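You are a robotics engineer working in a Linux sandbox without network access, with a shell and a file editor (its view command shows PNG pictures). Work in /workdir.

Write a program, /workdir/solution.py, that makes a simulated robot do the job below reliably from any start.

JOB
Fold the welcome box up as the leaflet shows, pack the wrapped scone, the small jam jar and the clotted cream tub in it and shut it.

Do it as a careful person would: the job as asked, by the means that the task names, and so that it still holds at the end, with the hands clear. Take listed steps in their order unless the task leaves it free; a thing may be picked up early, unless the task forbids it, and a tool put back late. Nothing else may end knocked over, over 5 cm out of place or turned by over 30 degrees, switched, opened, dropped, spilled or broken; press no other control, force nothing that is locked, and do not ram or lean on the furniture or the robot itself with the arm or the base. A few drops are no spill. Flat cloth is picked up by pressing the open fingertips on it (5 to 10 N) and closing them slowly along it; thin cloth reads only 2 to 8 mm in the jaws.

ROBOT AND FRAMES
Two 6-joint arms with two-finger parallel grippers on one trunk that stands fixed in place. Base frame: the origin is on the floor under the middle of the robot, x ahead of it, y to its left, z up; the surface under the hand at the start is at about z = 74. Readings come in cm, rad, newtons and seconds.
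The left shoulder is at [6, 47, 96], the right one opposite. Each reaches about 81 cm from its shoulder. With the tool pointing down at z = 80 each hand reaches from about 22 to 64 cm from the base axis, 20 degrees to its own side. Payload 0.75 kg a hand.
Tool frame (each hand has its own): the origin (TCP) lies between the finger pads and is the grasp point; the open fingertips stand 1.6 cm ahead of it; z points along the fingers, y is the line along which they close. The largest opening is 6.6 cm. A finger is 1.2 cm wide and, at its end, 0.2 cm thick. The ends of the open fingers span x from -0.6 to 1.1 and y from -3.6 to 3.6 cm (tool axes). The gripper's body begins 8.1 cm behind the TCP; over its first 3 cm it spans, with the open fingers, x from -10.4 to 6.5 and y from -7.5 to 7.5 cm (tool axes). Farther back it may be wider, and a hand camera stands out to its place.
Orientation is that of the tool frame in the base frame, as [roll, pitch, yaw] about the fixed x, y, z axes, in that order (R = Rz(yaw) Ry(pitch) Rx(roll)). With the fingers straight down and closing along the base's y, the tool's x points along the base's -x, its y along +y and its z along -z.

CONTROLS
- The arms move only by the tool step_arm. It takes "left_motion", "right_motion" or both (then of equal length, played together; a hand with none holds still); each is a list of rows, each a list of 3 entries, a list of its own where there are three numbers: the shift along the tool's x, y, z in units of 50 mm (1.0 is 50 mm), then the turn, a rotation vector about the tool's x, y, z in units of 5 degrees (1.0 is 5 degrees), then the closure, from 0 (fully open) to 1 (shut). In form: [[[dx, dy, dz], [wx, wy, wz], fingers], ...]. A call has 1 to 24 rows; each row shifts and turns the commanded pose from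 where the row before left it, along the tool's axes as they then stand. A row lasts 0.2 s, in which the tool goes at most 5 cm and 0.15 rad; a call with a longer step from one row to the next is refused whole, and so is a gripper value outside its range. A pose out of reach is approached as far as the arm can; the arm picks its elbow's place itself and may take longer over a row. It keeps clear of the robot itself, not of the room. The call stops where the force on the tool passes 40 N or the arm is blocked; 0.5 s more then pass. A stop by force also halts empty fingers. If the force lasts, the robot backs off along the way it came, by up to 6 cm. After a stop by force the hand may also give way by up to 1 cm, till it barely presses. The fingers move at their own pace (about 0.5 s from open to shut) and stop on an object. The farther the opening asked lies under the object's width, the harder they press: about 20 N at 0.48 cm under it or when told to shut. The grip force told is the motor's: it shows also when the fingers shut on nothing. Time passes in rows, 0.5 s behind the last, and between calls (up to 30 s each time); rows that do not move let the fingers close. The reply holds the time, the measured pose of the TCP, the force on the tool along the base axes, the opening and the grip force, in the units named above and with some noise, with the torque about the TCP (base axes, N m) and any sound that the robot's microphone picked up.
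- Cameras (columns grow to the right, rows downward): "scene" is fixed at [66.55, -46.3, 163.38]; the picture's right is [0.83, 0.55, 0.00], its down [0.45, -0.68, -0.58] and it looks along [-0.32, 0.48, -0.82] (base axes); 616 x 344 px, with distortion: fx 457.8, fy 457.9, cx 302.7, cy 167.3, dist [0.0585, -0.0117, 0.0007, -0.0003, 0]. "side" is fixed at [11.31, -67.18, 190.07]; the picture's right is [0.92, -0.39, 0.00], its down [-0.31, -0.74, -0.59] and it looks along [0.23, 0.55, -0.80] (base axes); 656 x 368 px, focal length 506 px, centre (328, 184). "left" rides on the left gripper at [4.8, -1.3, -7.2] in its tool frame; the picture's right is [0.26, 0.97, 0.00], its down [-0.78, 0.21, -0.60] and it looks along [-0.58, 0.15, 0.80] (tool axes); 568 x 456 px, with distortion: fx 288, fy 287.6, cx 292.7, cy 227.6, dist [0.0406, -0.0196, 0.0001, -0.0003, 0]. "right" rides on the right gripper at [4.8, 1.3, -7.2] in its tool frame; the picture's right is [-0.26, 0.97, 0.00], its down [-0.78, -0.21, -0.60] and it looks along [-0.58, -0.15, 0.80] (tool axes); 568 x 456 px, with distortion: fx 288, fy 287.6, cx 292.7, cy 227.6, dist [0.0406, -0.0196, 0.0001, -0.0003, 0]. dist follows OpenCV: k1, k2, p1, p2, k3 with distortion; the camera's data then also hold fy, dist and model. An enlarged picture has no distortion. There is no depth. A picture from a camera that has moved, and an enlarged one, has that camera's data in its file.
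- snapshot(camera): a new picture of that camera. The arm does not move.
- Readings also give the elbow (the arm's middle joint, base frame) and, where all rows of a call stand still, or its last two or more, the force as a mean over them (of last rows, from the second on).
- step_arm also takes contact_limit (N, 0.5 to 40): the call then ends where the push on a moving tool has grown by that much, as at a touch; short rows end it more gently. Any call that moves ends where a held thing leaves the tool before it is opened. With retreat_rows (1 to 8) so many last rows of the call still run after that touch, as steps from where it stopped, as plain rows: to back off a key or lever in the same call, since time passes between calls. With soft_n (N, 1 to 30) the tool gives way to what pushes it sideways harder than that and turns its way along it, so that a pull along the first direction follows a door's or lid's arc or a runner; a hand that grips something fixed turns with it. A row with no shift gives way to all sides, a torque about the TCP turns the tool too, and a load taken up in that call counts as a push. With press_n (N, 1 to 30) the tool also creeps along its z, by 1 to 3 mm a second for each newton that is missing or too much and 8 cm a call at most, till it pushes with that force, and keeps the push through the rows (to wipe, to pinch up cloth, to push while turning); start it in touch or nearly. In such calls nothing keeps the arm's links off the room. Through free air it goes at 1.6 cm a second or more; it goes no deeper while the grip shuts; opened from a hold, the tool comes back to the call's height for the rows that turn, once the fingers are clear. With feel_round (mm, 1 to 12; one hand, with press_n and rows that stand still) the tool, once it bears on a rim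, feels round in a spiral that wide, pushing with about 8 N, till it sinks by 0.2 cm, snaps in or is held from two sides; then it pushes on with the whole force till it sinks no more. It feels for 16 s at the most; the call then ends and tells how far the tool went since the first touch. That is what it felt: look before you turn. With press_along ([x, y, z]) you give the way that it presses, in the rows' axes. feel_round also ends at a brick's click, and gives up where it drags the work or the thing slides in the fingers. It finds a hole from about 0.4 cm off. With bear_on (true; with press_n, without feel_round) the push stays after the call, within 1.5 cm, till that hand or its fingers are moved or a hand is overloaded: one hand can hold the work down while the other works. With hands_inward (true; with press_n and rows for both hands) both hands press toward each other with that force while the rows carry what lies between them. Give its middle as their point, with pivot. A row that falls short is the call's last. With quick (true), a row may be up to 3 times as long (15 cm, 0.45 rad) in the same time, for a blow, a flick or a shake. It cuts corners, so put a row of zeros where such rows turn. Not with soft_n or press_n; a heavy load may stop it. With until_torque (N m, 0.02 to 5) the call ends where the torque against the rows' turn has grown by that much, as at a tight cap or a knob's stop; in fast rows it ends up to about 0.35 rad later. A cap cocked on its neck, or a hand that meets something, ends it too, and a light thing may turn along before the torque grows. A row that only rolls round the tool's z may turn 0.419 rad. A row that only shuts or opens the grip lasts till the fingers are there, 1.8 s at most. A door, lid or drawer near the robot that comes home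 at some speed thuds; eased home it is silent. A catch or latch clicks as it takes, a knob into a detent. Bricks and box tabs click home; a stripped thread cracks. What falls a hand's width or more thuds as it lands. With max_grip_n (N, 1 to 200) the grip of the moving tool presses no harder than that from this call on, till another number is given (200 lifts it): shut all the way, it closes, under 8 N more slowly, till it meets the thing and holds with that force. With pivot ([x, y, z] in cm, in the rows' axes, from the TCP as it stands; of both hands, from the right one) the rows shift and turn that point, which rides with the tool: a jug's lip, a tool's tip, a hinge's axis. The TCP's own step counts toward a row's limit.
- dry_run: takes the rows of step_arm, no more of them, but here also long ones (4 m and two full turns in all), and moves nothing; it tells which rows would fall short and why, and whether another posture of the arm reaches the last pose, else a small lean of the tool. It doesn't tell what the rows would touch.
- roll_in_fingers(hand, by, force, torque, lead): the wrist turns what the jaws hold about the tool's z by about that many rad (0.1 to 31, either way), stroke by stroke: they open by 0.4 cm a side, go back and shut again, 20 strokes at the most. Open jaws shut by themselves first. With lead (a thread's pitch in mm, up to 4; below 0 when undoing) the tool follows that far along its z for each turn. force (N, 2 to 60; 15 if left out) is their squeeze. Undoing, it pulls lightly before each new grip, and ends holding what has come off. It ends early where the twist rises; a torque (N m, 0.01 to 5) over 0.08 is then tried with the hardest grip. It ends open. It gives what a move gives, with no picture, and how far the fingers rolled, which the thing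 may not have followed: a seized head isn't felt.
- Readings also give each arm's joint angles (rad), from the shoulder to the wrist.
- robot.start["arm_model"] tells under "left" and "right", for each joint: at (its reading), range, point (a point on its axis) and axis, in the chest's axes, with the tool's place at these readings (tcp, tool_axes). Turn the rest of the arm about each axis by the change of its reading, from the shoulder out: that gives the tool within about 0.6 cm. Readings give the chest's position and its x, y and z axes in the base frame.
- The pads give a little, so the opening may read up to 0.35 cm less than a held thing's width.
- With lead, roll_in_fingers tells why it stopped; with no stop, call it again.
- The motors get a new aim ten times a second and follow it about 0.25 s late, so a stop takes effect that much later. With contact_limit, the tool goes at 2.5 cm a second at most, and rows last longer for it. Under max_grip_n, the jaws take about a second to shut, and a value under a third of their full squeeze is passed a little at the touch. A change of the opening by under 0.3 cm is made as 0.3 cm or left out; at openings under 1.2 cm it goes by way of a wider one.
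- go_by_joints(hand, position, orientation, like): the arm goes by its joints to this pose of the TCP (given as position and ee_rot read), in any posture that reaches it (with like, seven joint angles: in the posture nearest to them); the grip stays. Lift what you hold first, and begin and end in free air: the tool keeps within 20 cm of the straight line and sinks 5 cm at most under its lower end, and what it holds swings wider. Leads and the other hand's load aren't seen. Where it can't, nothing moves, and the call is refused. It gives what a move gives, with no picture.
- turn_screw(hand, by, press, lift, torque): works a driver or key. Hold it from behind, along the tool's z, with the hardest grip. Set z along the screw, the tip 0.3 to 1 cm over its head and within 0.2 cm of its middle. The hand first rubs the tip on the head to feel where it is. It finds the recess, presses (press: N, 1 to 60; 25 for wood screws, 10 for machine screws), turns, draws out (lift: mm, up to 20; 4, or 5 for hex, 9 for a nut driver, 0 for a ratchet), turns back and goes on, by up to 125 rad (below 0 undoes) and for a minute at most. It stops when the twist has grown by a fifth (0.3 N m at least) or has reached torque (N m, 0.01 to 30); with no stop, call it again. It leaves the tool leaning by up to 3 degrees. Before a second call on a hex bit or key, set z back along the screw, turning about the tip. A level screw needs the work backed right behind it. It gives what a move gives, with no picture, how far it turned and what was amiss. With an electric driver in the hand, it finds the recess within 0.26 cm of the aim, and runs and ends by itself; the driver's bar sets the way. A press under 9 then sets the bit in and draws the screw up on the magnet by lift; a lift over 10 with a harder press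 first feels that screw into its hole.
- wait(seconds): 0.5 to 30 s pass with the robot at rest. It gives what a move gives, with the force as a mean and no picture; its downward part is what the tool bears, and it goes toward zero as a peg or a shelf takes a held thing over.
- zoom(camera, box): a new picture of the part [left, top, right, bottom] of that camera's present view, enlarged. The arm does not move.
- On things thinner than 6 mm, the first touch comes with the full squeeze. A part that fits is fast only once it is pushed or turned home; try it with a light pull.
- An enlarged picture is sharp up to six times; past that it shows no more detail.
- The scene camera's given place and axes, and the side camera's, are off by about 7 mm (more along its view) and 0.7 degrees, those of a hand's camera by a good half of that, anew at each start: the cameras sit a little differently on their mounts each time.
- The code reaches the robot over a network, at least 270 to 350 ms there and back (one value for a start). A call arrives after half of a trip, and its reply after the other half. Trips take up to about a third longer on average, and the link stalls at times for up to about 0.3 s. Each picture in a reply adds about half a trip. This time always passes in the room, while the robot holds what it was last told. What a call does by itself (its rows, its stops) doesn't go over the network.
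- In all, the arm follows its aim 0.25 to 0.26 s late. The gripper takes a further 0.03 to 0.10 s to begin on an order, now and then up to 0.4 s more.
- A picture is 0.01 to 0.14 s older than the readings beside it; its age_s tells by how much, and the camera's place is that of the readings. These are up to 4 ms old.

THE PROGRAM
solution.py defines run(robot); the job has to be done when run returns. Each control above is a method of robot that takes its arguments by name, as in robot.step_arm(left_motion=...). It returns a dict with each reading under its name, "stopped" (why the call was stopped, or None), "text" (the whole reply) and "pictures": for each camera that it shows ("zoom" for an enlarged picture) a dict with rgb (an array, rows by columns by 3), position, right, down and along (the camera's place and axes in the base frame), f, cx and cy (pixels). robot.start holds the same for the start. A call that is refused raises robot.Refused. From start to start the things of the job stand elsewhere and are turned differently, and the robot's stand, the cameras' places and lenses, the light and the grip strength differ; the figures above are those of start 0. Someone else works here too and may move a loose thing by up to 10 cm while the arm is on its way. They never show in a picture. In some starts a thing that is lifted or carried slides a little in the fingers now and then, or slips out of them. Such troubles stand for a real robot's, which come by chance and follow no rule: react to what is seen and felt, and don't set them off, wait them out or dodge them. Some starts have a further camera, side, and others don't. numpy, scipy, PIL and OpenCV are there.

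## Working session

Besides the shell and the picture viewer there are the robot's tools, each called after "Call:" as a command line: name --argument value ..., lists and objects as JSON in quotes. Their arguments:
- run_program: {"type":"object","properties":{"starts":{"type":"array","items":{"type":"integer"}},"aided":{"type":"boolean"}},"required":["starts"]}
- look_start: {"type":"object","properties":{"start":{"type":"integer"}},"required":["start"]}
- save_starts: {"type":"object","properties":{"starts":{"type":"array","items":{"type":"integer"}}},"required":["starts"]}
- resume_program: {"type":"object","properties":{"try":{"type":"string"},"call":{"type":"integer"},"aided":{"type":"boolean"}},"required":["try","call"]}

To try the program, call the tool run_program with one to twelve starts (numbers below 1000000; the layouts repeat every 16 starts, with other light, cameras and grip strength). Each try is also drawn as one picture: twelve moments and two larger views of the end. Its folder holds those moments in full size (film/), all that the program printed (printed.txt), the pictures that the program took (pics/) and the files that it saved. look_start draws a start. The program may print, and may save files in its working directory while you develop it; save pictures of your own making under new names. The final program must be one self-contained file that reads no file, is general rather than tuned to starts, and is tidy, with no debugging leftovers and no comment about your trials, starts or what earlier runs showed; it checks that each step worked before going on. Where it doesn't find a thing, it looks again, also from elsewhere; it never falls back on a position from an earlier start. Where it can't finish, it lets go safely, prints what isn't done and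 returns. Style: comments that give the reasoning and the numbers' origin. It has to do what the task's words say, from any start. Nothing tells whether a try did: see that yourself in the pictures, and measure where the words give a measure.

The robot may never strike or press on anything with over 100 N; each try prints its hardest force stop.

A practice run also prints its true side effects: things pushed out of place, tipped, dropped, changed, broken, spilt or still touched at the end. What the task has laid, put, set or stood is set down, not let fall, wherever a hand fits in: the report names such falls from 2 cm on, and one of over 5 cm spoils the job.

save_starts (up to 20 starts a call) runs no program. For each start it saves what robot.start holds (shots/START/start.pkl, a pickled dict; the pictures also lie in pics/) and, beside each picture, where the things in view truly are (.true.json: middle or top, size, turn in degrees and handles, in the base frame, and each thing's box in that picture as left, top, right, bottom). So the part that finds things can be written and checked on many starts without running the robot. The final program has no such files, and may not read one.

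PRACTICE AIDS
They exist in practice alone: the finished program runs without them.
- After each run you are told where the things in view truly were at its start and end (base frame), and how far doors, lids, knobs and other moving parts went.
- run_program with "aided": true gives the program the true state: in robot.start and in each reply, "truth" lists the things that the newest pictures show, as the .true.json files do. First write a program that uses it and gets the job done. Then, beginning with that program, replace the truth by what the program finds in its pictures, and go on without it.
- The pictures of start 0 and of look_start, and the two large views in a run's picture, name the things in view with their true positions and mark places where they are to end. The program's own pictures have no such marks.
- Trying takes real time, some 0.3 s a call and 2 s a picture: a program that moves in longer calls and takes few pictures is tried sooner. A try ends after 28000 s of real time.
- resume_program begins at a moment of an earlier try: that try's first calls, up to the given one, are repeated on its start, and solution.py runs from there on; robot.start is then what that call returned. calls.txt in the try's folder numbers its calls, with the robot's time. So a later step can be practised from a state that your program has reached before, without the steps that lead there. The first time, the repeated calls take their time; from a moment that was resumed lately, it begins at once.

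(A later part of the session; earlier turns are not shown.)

```bash
cd /workdir; wc -l src/*.py dev/*.py; cat src/p1_geom.py src/p2_arm.py
```

```text
   106 src/p1_geom.py
   246 src/p2_arm.py
    91 src/p3_box.py
   315 src/p4_eyes.py
    98 src/p5_look.py
   440 src/p6_job.py
    52 dev/an_calib.py
    33 dev/an_calib2.py
    34 dev/an_fric.py
    15 dev/an_joint.py
    27 dev/an_lay.py
    24 dev/an_margin.py
    30 dev/an_out.py
    14 dev/an_outline.py
    35 dev/an_tips.py
    24 dev/an_tips2.py
    16 dev/an_top.py
    52 dev/arm0.py
    94 dev/arm1.py
    42 dev/b_cal.py
    42 dev/b_cal2.py
    84 dev/body.py
    12 dev/build.py
    24 dev/cam.py
     5 dev/env.py
     8 dev/go.py
    44 dev/kin.py
    18 dev/looks.py
   161 dev/lsim.py
    14 dev/mont.py
   145 dev/real.py
  2345 total
from contextlib import suppress
from copy import copy

import cv2
import numpy as np
from scipy import ndimage
from scipy.optimize import least_squares
from scipy.spatial.transform import Rotation

TABLE = 74.0
UP = np.array([0.0, 0.0, 1.0])


class Trouble(Exception):
    """A step did not work, and trying it again did not help."""


# ---------------------------------------------------------------- geometry

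def unit(v):
    v = np.asarray(v, float)
    return v / np.linalg.norm(v)


def cross(a, b):
    return np.array([a[1] * b[2] - a[2] * b[1], a[2] * b[0] - a[0] * b[2], a[0] * b[1] - a[1] * b[0]])


def about(axis, angle):
    """The rotation by angle (rad) about a unit axis."""
    x, y, z = axis
    c, s = np.cos(angle), np.sin(angle)
    k = 1 - c
    return np.array([[c + k * x * x, k * x * y - s * z, k * x * z + s * y],
                     [k * x * y + s * z, c + k * y * y, k * y * z - s * x],
                     [k * x * z - s * y, k * y * z + s * x, c + k * z * z]])


def from_vector(w):
    angle = np.linalg.norm(w)
    return about(np.asarray(w) / angle, angle) if angle > 1e-12 else np.eye(3)


def to_vector(R):
    return Rotation.from_matrix(R).as_rotvec()


def nearest_rotation(M):
    u, _, vt = np.linalg.svd(np.asarray(M, float))
    return u @ vt


def sind(a):
    return np.sin(np.radians(a))


def cosd(a):
    return np.cos(np.radians(a))


def tool_axes(heading, lean_x=0.0, lean_y=0.0):
    """Tool axes for fingers pointing down, with the big camera sticking out toward heading and
    the gripper's body leant toward +x and +y (all in degrees)."""
    return (about((0, 1, 0), np.radians(lean_x)) @ about((1, 0, 0), -np.radians(lean_y))
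            @ about(UP, np.radians(heading)) @ np.diag([-1.0, 1.0, -1.0]))


class Chain:
    """One arm's kinematics. The third of the seven joints told is a dummy that never turns."""

    USED = [0, 1, 3, 4, 5, 6]

    def __init__(self, model, chest):
        self.q0 = np.array(model["at"])[self.USED]
        self.limits = np.array(model["range"])[self.USED]
        self.points = np.array(model["point"])[self.USED] + chest
        self.axes = np.array([unit(model["axis"][j]) for j in self.USED])
        self.p0 = np.array(model["tcp"]) + chest
        self.R0 = nearest_rotation(np.array(model["tool_axes"]).T)

    def links(self, q):
        """The tool's place and axes, and each joint's point and axis."""
        R, t = np.eye(3), np.zeros(3)
        points, axes = np.empty((6, 3)), np.empty((6, 3))
        for j in range(6):
            points[j], axes[j] = R @ self.points[j] + t, R @ self.axes[j]
            R = R @ about(self.axes[j], q[j] - self.q0[j])
            t = points[j] - R @ self.points[j]
        return R @ self.p0 + t, R @ self.R0, points, axes

    def pose(self, q):
        return self.links(q)[:2]

    def solve(self, p, R, q):
        """Damped Newton steps from q; gives the joint angles and what is left of the error (cm)."""
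        q = np.array(q, float)
        for _ in range(60):
            at, axes_at, points, axes = self.links(q)
            # A radian counts as 20 cm, the length of the hand.
            error = np.r_[p - at, 20 * to_vector(R @ axes_at.T)]
            if np.linalg.norm(error) < 2e-3:
                break
            J = np.vstack([np.cross(axes, at - points).T, 20 * axes.T])
            step = np.linalg.solve(J.T @ J + 0.2 * np.eye(6), J.T @ error)
            q = np.clip(q + step * min(1, 0.4 / (np.abs(step).max() + 1e-9)), *self.limits.T)
        return q, np.linalg.norm(error)


# ---------------------------------------------------------------- arms

OPEN = 6.6
# The middle of the fingers' ends in the tool frame, and a fingertip's thickness.
TIP = np.array([0.3, 0.0, 1.65])
TIP_THICK = 0.18
# The joints' stiffness (N cm / rad), and the lag (rad) by which they trail their aim against friction.
STIFFNESS = np.array([15000.0, 20000.0, 35000.0, 4500.0, 12000.0, 1500.0])
FRICTION = np.array([0.0025, 0.017, 0.0077, 0.0025, 0.0033, 0.0025])
# Balls that cover the open hand, in the tool frame: x, y, z and radius.
HAND = np.array([(0.3, s * y, z, r) for s in (-1, 1) for y, z, r in ((3.4, 0.7, 1.0), (3.9, -1.8, 1.8), (4.5, -5, 2.8), (5.5, -8.8, 2.6))]
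                + [(0, 0, -9, 3), (0, 0, -13, 4), (0, 0, -19, 4.5), (-5, 0, -12, 3), (-9, 0, -11.7, 3.5), (5, 0, -8, 2.4)])


def told_pose(reply, name):
    """A tool's pose as the robot reads it."""
    return np.array(reply[name + "_position"]), Rotation.from_euler("xyz", reply[name + "_ee_rot"]).as_matrix()


class Way:
    """A waypoint: the tool's pose, the opening (cm) and the force (N) to push with."""

    def __init__(self, p, R, width, push=(0, 0, 0), shut=False):
        self.p, self.R, self.width, self.shut = np.array(p, float), R, width, shut
        self.push = np.array(push, float)

    def moved(self, by):
        return Way(self.p + by, self.R, self.width, shut=self.shut)

    def back(self, by):
        return self.moved(-by * self.R[:, 2])


class Arm:
    """One arm: where it is wanted, and the aim that its soft joints need to get there."""

    def __init__(self, name, start):
        self.name = name
        self.side = 1 if name == "left" else -1
        self.chain = Chain(start["arm_model"][name], np.round(start["chest position"]))
        self.zero = np.zeros(6)           # true joint angles less their readings
        self.longer = 0.0                 # how much farther the fingers reach than the readings tell
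        self.q = self.chain.q0.copy()     # the readings wanted
        self.read = self.q.copy()
        self.width, self.closure, self.push = OPEN, 0.0, np.zeros(3)
        # At the start the robot aims straight down, and the hand hangs about 0.5 cm under that aim.
        self.aim = (self.chain.p0 + 0.5 * UP, tool_axes(0))
        self.loaded = self.q.copy()
        self.sense = np.zeros(6)          # the way each joint last went, -1 to 1
        self.trim = np.zeros(6)           # a measured correction of the aim
        self.command = self.q.copy()      # the joint angles aimed at
        p, R = told_pose(start, name)
        eye, camera = given_pose(start["pictures"][name])
        self.mount, self.mount_error = ((eye - p) @ R, R.T @ camera), np.zeros(6)
        self.checks = 1                   # how often the robot's own aim was checked against the readings

    def pose(self, q=None):
        p, R = self.chain.pose((self.read if q is None else q) + self.zero)
        return p + self.longer * R[:, 2], R

    def camera(self, q=None):
        p, R = self.chain.pose((self.read if q is None else q) + self.zero)
        return p + R @ (self.mount[0] + self.mount_error[:3]), R @ from_vector(self.mount_error[3:]) @ self.mount[1]

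    def balls(self, q):
        """Middles and radii of balls that cover the hand and the forearm."""
        p, R, points, _ = self.chain.links(q + self.zero)
        return np.r_[p + HAND[:, :3] @ R.T, np.linspace(points[4], points[2], 7)], np.r_[HAND[:, 3], np.full(7, 4.5)]

    def gap(self, q, other):
        """How near this arm comes to the other one at these joint angles."""
        (a, r), (b, s) = self.balls(q), other.balls(other.q)
        return (np.linalg.norm(a[:, None] - b, axis=2) - r[:, None] - s).min()

    def tip(self):
        p, R = self.pose()
        return p + R @ TIP

    def way(self):
        return Way(*self.pose(self.q), self.width, self.push, self.closure == 1 and self.width > 0)

    def solve(self, way, q):
        q, error = self.chain.solve(way.p - self.longer * way.R[:, 2], way.R, q + self.zero)
        return q - self.zero, error

    def posture(self, way):
        """Joint angles for a pose with the wrist bent the usual way, or None if out of reach."""
        to = way.p - 20 * way.R[:, 2] - self.chain.points[1]
        waist = np.arctan2(-self.side * to[1], to[0])
        for roll in (0.0, 2.0, -2.0):
            seed = np.array([waist * np.sign(self.chain.q0[0]), 0.5, 1.2, 0.0, 1.3, roll])
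            q, error = self.solve(way, seed)
            if error < 0.05 and q[4] > 0:
                return q
        return None

    def row(self, q, closure, push):
        """The step_arm row that brings the joints to q while the fingertips push with that force."""
        p, R, points, axes = self.chain.links(q)
        loaded = q + np.cross(axes, p + R @ TIP - points) @ push / STIFFNESS
        self.sense = np.clip(self.sense + (loaded - self.loaded) / 0.0005, -1, 1)
        # The motors make up for most of the arm's weight. What is left bends each joint in
        # proportion to the weight's lever (cm), which also adds to the shoulder's friction.
        hand = p - 14 * R[:, 2]
        lever = [cross(at - points[j], UP) @ axes[j]
                 for j, at in ((1, hand), (1, points[2]), (2, hand), (5, hand - 9 * R[:, 0]))]
        sag = 1e-3 * np.array([0, 0.24 * lever[0] + 0.2 * lever[1], 0.12 * lever[2], 0, 0, 0.4 * lever[3]])
        friction = FRICTION + np.array([0, 3e-4 * (abs(lever[0]) - 40), 0, 0, 0, 0])
        self.command = loaded + sag + self.sense * friction + self.trim
        p, R = self.chain.pose(self.command)
        p0, R0 = self.aim
        shift, turn = R0.T @ (p - p0), to_vector(R0.T @ R)
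        shift *= min(1, 4.95 / (np.linalg.norm(shift) + 1e-9))
        turn *= min(1, 0.148 / (np.linalg.norm(turn) + 1e-9))
        self.aim = (p0 + R0 @ shift, R0 @ from_vector(turn))
        self.q, self.loaded, self.closure, self.push = q, loaded, closure, push
        return [(shift / 5).tolist(), np.degrees(turn / 5).tolist(), float(np.clip(closure, 0, 1))]

    def line(self, ways, speed=3.5):
        """Steps (q, closure, push) along straight lines through the waypoints; speed in cm a row."""
        steps, q, last, closure = [], self.q, self.way(), self.closure
        for way in ways:
            turn = to_vector(last.R.T @ way.R)
            goal = 1.0 if way.shut else 1 - way.width / OPEN
            count = int(np.ceil(max(np.linalg.norm(way.p - last.p) / speed,
                                    np.linalg.norm(turn) / min(0.12, 0.04 + 0.05 * speed),
                                    np.linalg.norm(way.push - last.push) / 4, abs(goal - closure) / 0.35, 1e-3)))
            for f in np.arange(1, count + 1) / count:
                q, error = self.solve(Way(last.p + f * (way.p - last.p), last.R @ from_vector(f * turn), 0), q)
                if error > 0.15:
                    raise Trouble(f"the {self.name} hand cannot reach {np.round(way.p).tolist()}")
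                steps.append((q, closure + f * (goal - closure), last.push + f * (way.push - last.push)))
            last, closure = way, goal
        self.width = last.width
        return steps

    def swing(self, way):
        """Steps to a waypoint with all joints turning evenly, for long moves through free air."""
        q = self.posture(way)
        if q is None:
            raise Trouble(f"the {self.name} hand cannot reach {np.round(way.p).tolist()}")
        poses = [self.chain.pose(self.q + f * (q - self.q)) for f in np.linspace(0, 1, 9)]
        count = int(np.ceil(8 * max(max(np.linalg.norm(b[0] - a[0]) / 4.0,
                                        np.linalg.norm(to_vector(a[1].T @ b[1])) / 0.135)
                                    for a, b in zip(poses, poses[1:])) + 1e-3))
        goal = 1.0 if way.shut else 1 - way.width / OPEN
        self.width = way.width
        return [(self.q + f * (q - self.q), self.closure + f * (goal - self.closure), np.zeros(3))
                for f in np.arange(1, count + 1) / count]


class Stopped(Exception):
    """The robot ended a move early."""


class Rig:
    """Both arms."""

    heard = ""

    def __init__(self, robot):
        self.robot, self.reply = robot, robot.start
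        self.left, self.right = Arm("left", robot.start), Arm("right", robot.start)
        self.arms = (self.left, self.right)

    def took(self, reply):
        self.reply = reply
        self.heard += str(reply.get("heard", ""))
        for arm in self.arms:
            # The angles are told to 0.001 rad, 0.05 cm at the hand; the hand's place is told more finely.
            q = np.array(reply[arm.name + "_joint angles"])[Chain.USED]
            p, _, points, axes = arm.chain.links(q)
            J = np.cross(axes, p - points).T
            arm.read = q + J.T @ np.linalg.solve(J @ J.T + 400 * np.eye(3), told_pose(self.reply, arm.name)[0] - p)
        return reply

    def opening(self, arm):
        return self.reply[arm.name + "_width"]

    def force(self, arm):
        return np.array(self.reply[arm.name + "_wrist_force"])

    def restart(self, arm):
        """After a move that ended early, the robot aims at about where the hand is."""
        arm.aim, arm.q, arm.loaded = told_pose(self.reply, arm.name), arm.read.copy(), arm.read.copy()
        arm.push, arm.sense, arm.checks = np.zeros(3), np.zeros(6), 0

    def play(self, paths, **options):
        """Plays {arm: steps} together; the shorter path waits at its end."""
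        count = max(map(len, paths.values()))
        for first in range(0, count, 24):
            rows = {arm.name + "_motion": [arm.row(*steps[min(k, len(steps) - 1)])
                                           for k in range(first, min(count, first + 24))]
                    for arm, steps in paths.items()}
            reply = self.took(self.robot.step_arm(**rows, **options))
            short = [key for key in reply if "out of reach" in key]
            if reply["stopped"]:
                for arm in self.arms:
                    self.restart(arm)
                raise Stopped(reply["stopped"])
            if short:
                for arm in paths:
                    self.restart(arm)
                raise Stopped(f"{short[0]}: {reply[short[0]]}")

    def move(self, arm, *ways, speed=3.5, **options):
        self.play({arm: arm.line(ways, speed)}, **options)

    def swing(self, goals):
        for arm in goals:
            arm.trim[:] = 0
        self.play({arm: arm.swing(way) for arm, way in goals.items()})
        for arm in goals:
            # Rows only tell changes. In free air, the readings show what the robot aims at.
            arm.checks = min(arm.checks + 1, 4)
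            (p0, R0), (p, R) = arm.aim, arm.chain.pose(arm.command + arm.read - arm.q)
            arm.aim = (p0 + (p - p0) / arm.checks, R0 @ from_vector(to_vector(R0.T @ R) / arm.checks))

    def picture(self, arm=None):
        """A new picture from an arm's camera or from the scene camera."""
        name = arm.name if arm else "scene"
        data = self.robot.snapshot(camera=name)["pictures"][name]
        if arm is None:
            return Picture(data)
        # The picture comes without readings, but the camera's told place gives them.
        eye, camera = given_pose(data)
        R = camera @ arm.mount[1].T
        arm.read = arm.chain.solve(eye - R @ arm.mount[0], R, arm.read)[0]
        return Picture(data, arm.camera())

    def rest(self, seconds):
        self.took(self.robot.wait(seconds=seconds))

    def settle(self, arm, tolerance=0.15):
        """In free air: corrects the aim by what the readings show."""
        if np.linalg.norm(arm.pose(arm.q)[0] - arm.pose()[0]) > tolerance:
            arm.trim += np.clip(arm.q - arm.read, -0.02, 0.02)
            self.play({arm: [(arm.q, arm.closure, arm.push)]})

    def squeeze(self, arm, newtons):
        """Shuts the fingers on something with this force and gives their opening."""
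        self.play({arm: [(arm.q, 1.0, arm.push)] * 6}, max_grip_n=newtons)
        arm.width = self.opening(arm)
        return arm.width
```

```bash
cd /workdir; cat src/p3_box.py src/p4_eyes.py
```

```text
# ---------------------------------------------------------------- the box

# The box's frame stands on the table under the middle of its base: x across the box, away from
# the robot, y toward the lid. Outlines are those of the flat blank, in cm.
BOARD = 0.3
AXIS_Z = 0.14
SIDE_X, WALL_Y, EAR_Y, WING_X = 8.65, 8.17, 7.82, 8.19
TOP_Y, INNER_Y, END_Y, LID_Y, FLAP_Y = 13.47, 14.14, 19.12, 13.47, 28.8
SIDE_HEIGHT, WALL_HEIGHT, WING_WIDTH, FLAP_WIDTH = 5.13, 5.3, 4.38, 4.3


def mirrored(half):
    return half + [(-x, y) for x, y in half[::-1]]


def make_panels():
    """name: (parent, outline, a point of the crease, the direction from the crease into the panel)"""
    panels = {
        "base": (None, mirrored([(SIDE_X, -WALL_Y), (SIDE_X, WALL_Y)]), None, None),
        "front": ("base", mirrored([(8.66, -TOP_Y), (8.66, -WALL_Y)]), (0, -WALL_Y), (0, -1)),
        "top": ("front", mirrored([(8.28, -INNER_Y), (8.28, -TOP_Y)]), (0, -TOP_Y), (0, -1)),
        "inner": ("top", mirrored([(7.95, -END_Y), (8.25, -INNER_Y)]), (0, -INNER_Y), (0, -1)),
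        "back": ("base", mirrored([(8.55, WALL_Y), (8.55, LID_Y)]), (0, WALL_Y), (0, 1)),
        "lid": ("back", mirrored([(WING_X, LID_Y), (WING_X, FLAP_Y)]), (0, LID_Y), (0, 1)),
        "flap": ("lid", mirrored([(7.68, FLAP_Y), (6.5, 33.1)]), (0, FLAP_Y), (0, 1)),
    }
    wing = [(WING_X, 14.0), (8.95, 14.2), (9.86, 14.77), (10.79, 15.78), (11.69, 17.17), (12.56, 18.9),
            (12.56, 26.25), (WING_X, 27.95)]
    side = [(SIDE_X, -EAR_Y), (13.78, -EAR_Y), (13.78, EAR_Y), (SIDE_X, EAR_Y)]
    ear = [(8.9, EAR_Y), (13.59, EAR_Y), (13.59, 11.71), (12.56, 13.73), (8.9, 13.73)]
    for s, name in ((-1, "near"), (1, "far")):
        panels[name + " side"] = ("base", [(s * x, y) for x, y in side[::s]], (s * SIDE_X, 0), (s, 0))
        panels[name + " wing"] = ("lid", [(s * x, y) for x, y in wing[::s]], (s * WING_X, 0), (s, 0))
        for e, end in ((-1, "front"), (1, "back")):
            panels[f"{name} {end} ear"] = (name + " side", [(s * x, e * y) for x, y in ear[::s * e]],
                                           (0, e * EAR_Y), (0, e))
    return panels


PANELS = make_panels()
NEAR_FAR = {-1: "near", 1: "far"}
FRONT_BACK = {-1: "front", 1: "back"}


class Box:
    """Where the box stands and how far each crease is folded (degrees)."""

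    def __init__(self, x, y, yaw, folds=None):
        self.origin, self.yaw = np.array([x, y, TABLE]), yaw
        self.axes = about(UP, np.radians(yaw))
        self.folds = dict.fromkeys(PANELS, 0.0) | (folds or {})

    def but(self, **folds):
        return Box(*self.origin[:2], self.yaw, self.folds | folds)

    def point(self, at):
        return self.origin + np.asarray(at, float) @ self.axes.T

    def local(self, p):
        return (np.asarray(p, float) - self.origin) @ self.axes

    def placing(self, name):
        """(R, t) that carry the panel from the flat blank to its place in the box's frame."""
        parent, _, crease, out = PANELS[name]
        if parent is None:
            return np.eye(3), np.zeros(3)
        R, t = self.placing(parent)
        turn, pivot = about((out[1], -out[0], 0), np.radians(self.folds[name])), np.array([*crease, AXIS_Z])
        return R @ turn, t + R @ (pivot - turn @ pivot)

    def on(self, name, flat):
        """Points given on the flat blank, in the box's frame."""
        R, t = self.placing(name)
        return np.asarray(flat, float) @ R.T + t

    def way(self, at, axes, width, finger=0, push=(0, 0, 0), shut=False):
        """A waypoint in the box's frame. At `at` is the middle of the fingertips or, with finger
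        +1 or -1, the inner edge of the fingertip on that side of the tool's y."""
        R = self.axes @ axes
        p = self.point(at) - R @ (TIP + (0, finger * width / 2, 0))
        return Way(p, R, width, self.axes @ np.array(push, float), shut)

    def touch(self, at, normal, axes, width, finger=0, newtons=0.0):
        """A waypoint at which a corner of the fingertip, 1 cm wide, bears on a face."""
        return self.way(at + normal * 0.5 * abs(normal @ axes[:, 0]), axes, width, finger, -normal * newtons)

    def outside(self, name, flat):
        """A point of the face that lay on the table, and that face's normal."""
        return self.on(name, (*flat, 0)), -self.placing(name)[0] @ UP


# ---------------------------------------------------------------- pictures

class Picture:
    """A camera's picture, with the camera's place p and its axes R (right, down, along)."""

    def __init__(self, data, pose=None):
        self.p, self.R = pose or given_pose(data)
        self.focal = np.array([data["f"], data.get("fy", data["f"])], float)
        self.centre = np.array([data["cx"], data["cy"]], float)
        self.dist = np.array(data.get("dist", np.zeros(5)), float)
        self.rgb = cv2.GaussianBlur(np.asarray(data["rgb"], np.float32), (0, 0), 0.6)
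        self.kind = card_or_wood(self.rgb)
        # Card reflects about four times as much blue as the wood and as its own cut edges do.
        self.blue = self.rgb[..., 2].copy()
        dark = self.rgb.max(2) < 0.23 * np.percentile(self.rgb[..., 0], 97)
        self.robot = cv2.dilate(cv2.morphologyEx(np.float32(dark), cv2.MORPH_OPEN, np.ones((6, 6))), np.ones((9, 9)))

    def project(self, points):
        local = (np.asarray(points, float) - self.p) @ self.R
        x, y = np.moveaxis(local[..., :2] / np.maximum(local[..., 2:], 0.1), -1, 0)
        r2, (k1, k2, p1, p2, k3) = np.minimum(x * x + y * y, 2.5), self.dist
        k = 1 + r2 * (k1 + r2 * (k2 + r2 * k3))
        return np.stack([x * k + 2 * p1 * x * y + p2 * (r2 + 2 * x * x),
                         y * k + p1 * (r2 + 2 * y * y) + 2 * p2 * x * y], -1) * self.focal + self.centre

    def rays(self, pixels):
        plain = ((np.asarray(pixels, float) - self.centre) / self.focal).reshape(-1, 1, 2)
        plain = cv2.undistortPoints(plain, np.eye(3), self.dist).reshape(-1, 2)
        return np.c_[plain, np.ones(len(plain))] @ self.R.T

    def at_height(self, points, height=0.0):
        """Where the lines of sight through these points meet a level so far above the table."""
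        rays = np.asarray(points, float) - self.p
        return self.p + rays * (TABLE + height - self.p[2]) / np.minimum(rays[..., 2:], -0.1)

    def holds(self, pixels, margin=2):
        return np.all((pixels > margin) & (pixels < np.array(self.rgb.shape[1::-1]) - 1 - margin), -1)


def given_pose(data):
    return np.array(data["position"], float), nearest_rotation(np.array([data["right"], data["down"], data["along"]]).T)


def sample(image, pixels):
    """The image at a table of pixel positions; zero outside it."""
    pixels = np.clip(pixels, -10, 2000).astype(np.float32)
    return cv2.remap(image, pixels[..., 0], pixels[..., 1], cv2.INTER_LINEAR)


def card_or_wood(rgb):
    """+1 for card, -1 for the table's wood and 0 for what is neither, such as the dark robot.
    Card reflects about 0.9 times as much green as red and the wood about 0.7 times, in light and shade."""
    red, green, blue = np.moveaxis(rgb + 1, -1, 0)
    ratio = green / red
    card = np.clip((ratio - 0.80) / 0.04, 0, 1) * np.clip((green - 60) / 30, 0, 1) * (blue < green) * (ratio < 1.04)
    wood = np.clip((0.82 - ratio) / 0.04, 0, 1) * np.clip((red - 35) / 15, 0, 1)
    return (card - wood).astype(np.float32)


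# A map of the table: base x by base y, in cells of 0.4 cm.
CELL = 0.4
MAP = np.moveaxis(np.mgrid[5:85:CELL, -60:80:CELL, TABLE:TABLE + 1][..., 0], 0, -1)


def cells(points):
    """Column and row on the map."""
    return ((np.asarray(points)[..., :2] - MAP[0, 0, :2]) / CELL)[..., ::-1]


# ---------------------------------------------------------------- seeing the box

def edge_samples():
    """Points every 0.6 cm along the panels' outlines: panel, place on the blank, way out of the
    panel, and whether the edge is a cut one rather than a crease."""
    rows, outlines = [], [np.float32(outline) for _, outline, _, _ in PANELS.values()]
    for index, corners in enumerate(outlines):
        for a, b in zip(corners, np.roll(corners, -1, 0)):
            length, out = np.linalg.norm(b - a), unit([b[1] - a[1], a[0] - b[0]])
            out *= np.sign(out @ (a - corners.mean(0)))
            for at in a + np.outer(np.arange(0.35, length - 0.3, 0.6), b - a) / length:
                # The inner wall's tabs and the flap's thumb notch are not part of the outlines.
                if not (at[1] < -19.1 and 2.6 < abs(at[0]) < 6.8 or at[1] > 33 and abs(at[0]) < 1.8):
                    cut = all(cv2.pointPolygonTest(other, tuple(at + 0.05 * out), False) < 0 for other in outlines)
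                    rows.append((index, *at, BOARD / 2, *out, 0, cut))
    rows = np.array(rows)
    return rows[:, 0].astype(int), rows[:, 1:4], rows[:, 4:7], rows[:, 7] > 0


def lineage(name):
    return [name] + lineage(PANELS[name][0]) if name != "base" else []


EDGE_PANEL, EDGE_AT, EDGE_OUT, EDGE_CUT = edge_samples()
# Which creases (columns) carry which panels (rows).
CARRIES = np.array([[crease in lineage(name) for crease in PANELS] for name in PANELS])


def placings(box):
    """All panels' rotations and shifts from the flat blank to the base frame."""
    R, t = map(np.array, zip(*map(box.placing, PANELS)))
    return box.axes @ R, box.point(t)


def card_depth(placed, eye, rays):
    """How many times its length each ray goes until it meets card; infinite where it does not."""
    depth = np.full(len(rays), np.inf)
    for R, t, (_, outline, _, _) in zip(*placed, PANELS.values()):
        start, way, corners = (eye - t) @ R, rays @ R, np.array(outline)
        reach = (BOARD / 2 - start[2]) / np.where(np.abs(way[:, 2]) < 1e-6, 1e-6, way[:, 2])
        normals = (np.roll(corners, -1, 0) - corners)[:, ::-1] * (1, -1)
        sides = normals @ (start[:2] + reach[:, None] * way[:, :2]).T - np.sum(normals * corners, 1, keepdims=True)
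        hit = (np.all(sides > 0, 0) | np.all(sides < 0, 0)) & (reach > 0)
        depth[hit] = np.minimum(depth, reach)[hit]
    return depth


def search_box(picture, box, reach, turn):
    """Slides and turns the box's silhouette over the map, by so many cm and degrees at most.
    Gives the best place and the share of the silhouette and its surroundings that bears it out."""
    seen = sample(picture.kind, picture.project(MAP))
    best, margin = (-1, box), int(reach / CELL) + 1
    for yaw in box.yaw + np.arange(-turn, turn + 0.1, 2.0):
        turned = Box(*box.origin[:2], yaw, box.folds)
        shape = np.zeros(MAP.shape[:2], np.uint8)
        for name, (_, outline, _, _) in PANELS.items():
            corners = picture.at_height(turned.point(turned.on(name, np.c_[outline, np.full(len(outline), BOARD)])))
            cv2.fillConvexPoly(shape, np.round(np.clip(cells(corners), -999, 999) * 16).astype(np.int32), 1, shift=4)
        # Only a band of 2 cm on either side of the outline tells where the box is.
        band = np.ones((11, 11), np.uint8)
        pattern = 2.0 * shape - cv2.erode(shape, band) - cv2.dilate(shape, band)
        x, y, w, h = cv2.boundingRect((pattern != 0).astype(np.uint8))
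        around = np.pad(seen, margin)[y:y + h + 2 * margin, x:x + w + 2 * margin]
        scores = cv2.matchTemplate(around, pattern[y:y + h, x:x + w].astype(np.float32), cv2.TM_CCORR)
        _, score, _, at = cv2.minMaxLoc(scores / np.abs(pattern).sum())
        if score > best[0]:
            best = score, Box(*(box.origin[:2] + (np.array(at[::-1]) - margin) * CELL), yaw, box.folds)
    return best[::-1]


def rims(picture, box, every=1):
    """The points where card should give way to the table or to a cut edge, which is brown too:
    their panels, places and pixels, and the way from card to brown in the picture."""
    placed, panel = placings(box), EDGE_PANEL[::every]
    R = placed[0][panel]
    at, out = np.einsum("nij,nj->ni", R, EDGE_AT[::every]) + placed[1][panel], np.einsum("nij,nj->ni", R, EDGE_OUT[::every])
    sight = at - picture.p
    pixel = np.linalg.norm(sight, axis=1, keepdims=True) / picture.focal[0]
    face = -R[:, :, 2] * np.sign(np.sum(R[:, :, 2] * sight, 1, keepdims=True))
    # One pixel's step across the edge and out of the panel, square to the line of sight.
    across = np.cross(sight, np.cross(face, out))
    across *= np.sign(np.sum(across * out, 1, keepdims=True)) * pixel / np.linalg.norm(across, axis=1, keepdims=True)
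    near, far = at + face * BOARD / 2, at - face * BOARD / 2
    strip = EDGE_CUT[::every] & (np.sum((far - near) * across, 1) > 1.5 * pixel[:, 0] ** 2)
    probes = np.array([at, at - 3 * across, at + 3 * across, at + 6 * across])
    depth = card_depth(placed, picture.p, probes.reshape(-1, 3) - picture.p).reshape(4, -1)
    free, card = (1 - depth) * np.linalg.norm(sight, axis=1) < [[0.1], [0.6], [0.3], [0.3]], depth < np.inf
    first = free[0] & free[1] & free[2] & card[1] & (strip | ~card[2] & ~card[3])
    second = free[0] & free[2] & strip & card[2] & card[3]
    panel, at = np.r_[panel[first], panel[second]], np.r_[near[first], far[second]]
    pixels = picture.project(at)
    along = picture.project(at + 0.05 * np.cross(face, out)[np.r_[np.flatnonzero(first), np.flatnonzero(second)]]) - pixels
    normal = along[:, ::-1] * (1, -1) / (np.linalg.norm(along, axis=1, keepdims=True) + 1e-9)
    normal *= np.sign(np.sum(normal * (picture.project(at + np.r_[across[first], -across[second]]) - pixels), 1, keepdims=True))
    keep = picture.holds(pixels, 5)
    keep[keep] = picture.robot[tuple(np.int32(pixels[keep]).T[::-1])] == 0
    return panel[keep], at[keep], pixels[keep], normal[keep]


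def edge_offsets(picture, pixels, normal, reach):
    """How many pixels along each normal the nearest clear step from card to brown lies, or NaN."""
    if not len(pixels):
        return np.zeros(0)
    steps = np.arange(-reach - 2, reach + 2.1, 0.5)
    line = pixels[:, None] + steps[:, None] * normal[:, None]
    # Lines side by side even out the flutes that show in a cut edge.
    blue = np.mean([sample(picture.blue, line + k * normal[:, None, ::-1] * (1, -1)) for k in (-3, -1.5, 0, 1.5, 3)], 0)
    pale = np.log(blue + 15)
    steps, slope = steps[3:-3], blue[:, 1:-5] - blue[:, 5:-1]
    clear = (pale[:, :-6] - pale[:, 6:] > 0.22) & (sample(picture.robot, line) == 0)[:, 3:-3] & picture.holds(line[:, 3:-3], 3)
    before, peak, after = slope[:, :-2], slope[:, 1:-1], slope[:, 2:]
    found = clear[:, 1:-1] & (peak >= before) & (peak > after)
    offset = steps[1:-1] + 0.25 * (before - after) / np.minimum(before - 2 * peak + after, -1e-3)
    nearest = np.where(found, np.abs(offset), np.inf).argmin(1)
    return np.where(found.any(1), offset[np.arange(len(line)), nearest], np.nan)


def evidence(pictures, box, slack=2.5):
    """How many of the box's rims are seen where they should be, less a charge for those that are not."""
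    total = 0.0
    for picture in pictures:
        offsets = edge_offsets(picture, *rims(picture, box, 2)[2:], slack)
        total += np.nansum(1 - 0.5 * (offsets / slack) ** 2) - 0.5 * np.isnan(offsets).sum()
    return total


def fit_box(pictures, box, doubt, reaches=(10, 6, 4, 3, 2)):
    """Adjusts the box's place and folds to the pictures; doubt tells by how many degrees each
    fold may be off. Gives the box and, for each panel, how many points were expected and found."""
    count = len(PANELS)
    # The place, the folds, and for each picture the camera's turn, its height and the glare in pixels.
    prior = np.r_[2.0, 2.0, 0.1, np.radians([doubt[name] for name in PANELS]), np.tile([0.003] * 3 + [0.12, 0.4], len(pictures))]
    moved = np.zeros(len(prior))
    for reach in reaches:
        (R, t), rows, errors, panels = placings(box), [], [], []
        hinges = [(0, 0, 0, 0, 0, 0) if crease is None else (*crease, AXIS_Z, out[1], -out[0], 0) for _, _, crease, out in PANELS.values()]
        pivots, axes = np.einsum("nij,nkj->kni", R, np.reshape(hinges, (-1, 2, 3)))
        for k, picture in enumerate(pictures):
            own = slice(3 + count + 5 * k, 8 + count + 5 * k)
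            seen = copy(picture)
            seen.p, seen.R = picture.p + UP * moved[own][3], from_vector(moved[own][:3]) @ picture.R
            panel, at, pixels, normal = rims(seen, box)
            rates, J = pixel_rates(seen, at, normal), np.zeros((len(at), len(prior)))
            J[:, :2], J[:, 2] = rates[:, :2], np.cross(at - box.origin, rates)[:, 2]
            J[:, 3:3 + count] = np.einsum("nki,ni->nk", np.cross(axes, at[:, None] - pivots - t), rates) * CARRIES[panel]
            J[:, own] = np.c_[np.cross(rates, at - seen.p), -rates[:, 2], np.ones(len(at))]
            rows.append(J), panels.append(panel), errors.append(edge_offsets(seen, pixels, normal, reach) - moved[own][4])
        J, error, panel = map(np.concatenate, (rows, errors, panels))
        found = ~np.isnan(error)
        step, _ = robust_step(J[found], error[found], max(0.7, reach / 4), prior, moved)
        moved += step
        box = Box(*(box.origin[:2] + step[:2]), box.yaw + np.degrees(step[2]),
                  {name: box.folds[name] + np.degrees(turn) for name, turn in zip(PANELS, step[3:])})
    return box, np.array([np.bincount(panel, weights, count) for weights in (None, np.abs(error) < 1.3)])


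def pixel_rates(picture, at, normal):
    """How fast points move along their normals in the picture as they move along the base axes."""
    pixels = picture.project(at)
    return np.stack([np.sum((picture.project(at + 0.01 * axis) - pixels) * normal, 1) / 0.01 for axis in np.eye(3)], 1)


def locate_camera(picture, box):
    """Moves the picture's camera until the flat box fits. Gives the covariance of its shift and
    turn, or None if too little of the outline was found."""
    prior, moved = np.array([1.5] * 3 + [0.06] * 3 + [0.5]), np.zeros(7)
    for reach in (20, 12, 7, 4, 3, 3):
        _, at, pixels, normal = rims(picture, box)
        if len(at) < 40:
            return None
        # The last unknown is how far blur and glare seem to widen the card, in pixels.
        error = edge_offsets(picture, pixels, normal, reach) - moved[6]
        found = ~np.isnan(error)
        rates = pixel_rates(picture, at, normal)
        J = np.c_[-rates, np.cross(rates, at - picture.p), np.ones(len(at))][found]
        step, information = robust_step(J, error[found], max(0.5, reach / 5), prior, moved)
        moved += step
        picture.p, picture.R = picture.p + step[:3], from_vector(step[3:6]) @ picture.R
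    close = np.abs(error[found]) < 1
    return np.linalg.inv(information)[:6, :6] if close.sum() >= 40 and close.mean() > 0.8 else None


def robust_step(J, error, scale, prior, moved):
    """A least-squares step that discounts errors beyond the scale, and its information matrix."""
    step = np.zeros(len(prior))
    for _ in range(6):
        weights = 1 / (scale ** 2 + (error - J @ step) ** 2)
        information = J.T @ (weights[:, None] * J) + np.diag(prior ** -2.0)
        step = np.linalg.solve(information, J.T @ (weights * error) - moved / prior ** 2)
    return step, information


def calibrate(views, box):
    """Fits the joints' offsets, the hand cameras' mounts and the flat box's place to views
    (arm, joint readings, camera pose seen from the box, covariance). Gives the box and each
    view's misfit in standard deviations."""
    arms = list(dict.fromkeys(view[0] for view in views))
    # The readings are some degrees off, the mounts some millimetres and tenths of a degree.
    prior = np.r_[[5.0, 5.0, 5.0], np.tile([0.02, 0.02, 0.02, 0.04, 0.04, 0.06] + [0.3, 0.3, 0.5] + [0.006] * 3, len(arms))]
    # From one pose to the next, the arm's play adds about 0.03 cm and 0.1 degrees.
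    play = np.diag([0.03] * 3 + [0.0017] * 3) ** 2
    whiten = [np.linalg.inv(np.linalg.cholesky(view[3] + play)) for view in views]

    def misfits(x):
        placed = Box(*(np.r_[box.origin[:2], box.yaw] + x[:3]), box.folds)
        for arm, values in zip(arms, x[3:].reshape(-1, 12)):
            arm.zero, arm.mount_error = values[:6], values[6:]
        errors = []
        for (arm, q, (p, R), _), white in zip(views, whiten):
            at, axes = arm.camera(q)
            errors.append(white @ np.r_[placed.point(p) - at, to_vector(placed.axes @ R @ axes.T)])
        return placed, np.array(errors)

    x = least_squares(lambda x: np.r_[misfits(x)[1].ravel(), x / prior], np.zeros(len(prior)),
                      x_scale=prior, loss="soft_l1", f_scale=2).x
    placed, errors = misfits(x)
    return placed, np.sqrt(np.mean(errors ** 2, 1))


# The corners of the open fingers' bases, their rail, the wrist and both cameras, in the tool frame.
HULL = np.array([(x, y, z) for xs, half, zs in (((-0.2, 0.8), 3.5, (1.65,)), ((-2.5, 3.1), 7.5, (-7.5, -10)), ((-4, 4), 4, (-22,)),
                                               ((-11.5, -7), 2.3, (-9, -14)), ((6.3,), 2.3, (-6.5, -9)))
                 for x in xs for y in (-half, half) for z in zs])
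# The hands keep between the robot's platform and the leaflet's stand.
NEAR_X, FAR_X = 19.0, 52.0


def viewpoint(arm, axes, points, clear):
    """Where the open hand, turned like this and so many cm over the table, sees these points best."""
    hull = HULL @ axes.T
    places = np.mgrid[24:48:2.0, -36:40:2.0, 0:15:3.0].reshape(3, -1).T + UP * (TABLE + clear - hull[:, 2].min())
    places = places[(places[:, 0] + hull[:, 0].min() > NEAR_X) & (places[:, 0] + hull[:, 0].max() < FAR_X)
                    & (np.linalg.norm(places - 20 * axes[:, 2] - arm.chain.points[1], axis=1) < 57)]
    eye, camera = arm.mount
    sight = (points - places[:, None]) @ axes - eye
    local, passing = sight @ camera, eye + sight * (TIP[2] - eye[2]) / np.maximum(sight[..., 2:], 0.1)
    seen = ((np.abs(local[..., 0]) < 0.85 * local[..., 2]) & (np.abs(local[..., 1]) < 0.65 * local[..., 2])
            & ((passing[..., 0] > 1.8) | (np.abs(passing[..., 1]) < 2.6)))
    worth = np.sum(seen / np.sqrt(np.linalg.norm(sight, axis=2)), 1)
    for k in np.argsort(-worth)[:5]:
        way = Way(places[k], axes, OPEN)
        if seen[k].mean() > 0.2 and arm.posture(way) is not None:
            return way
    return None
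```

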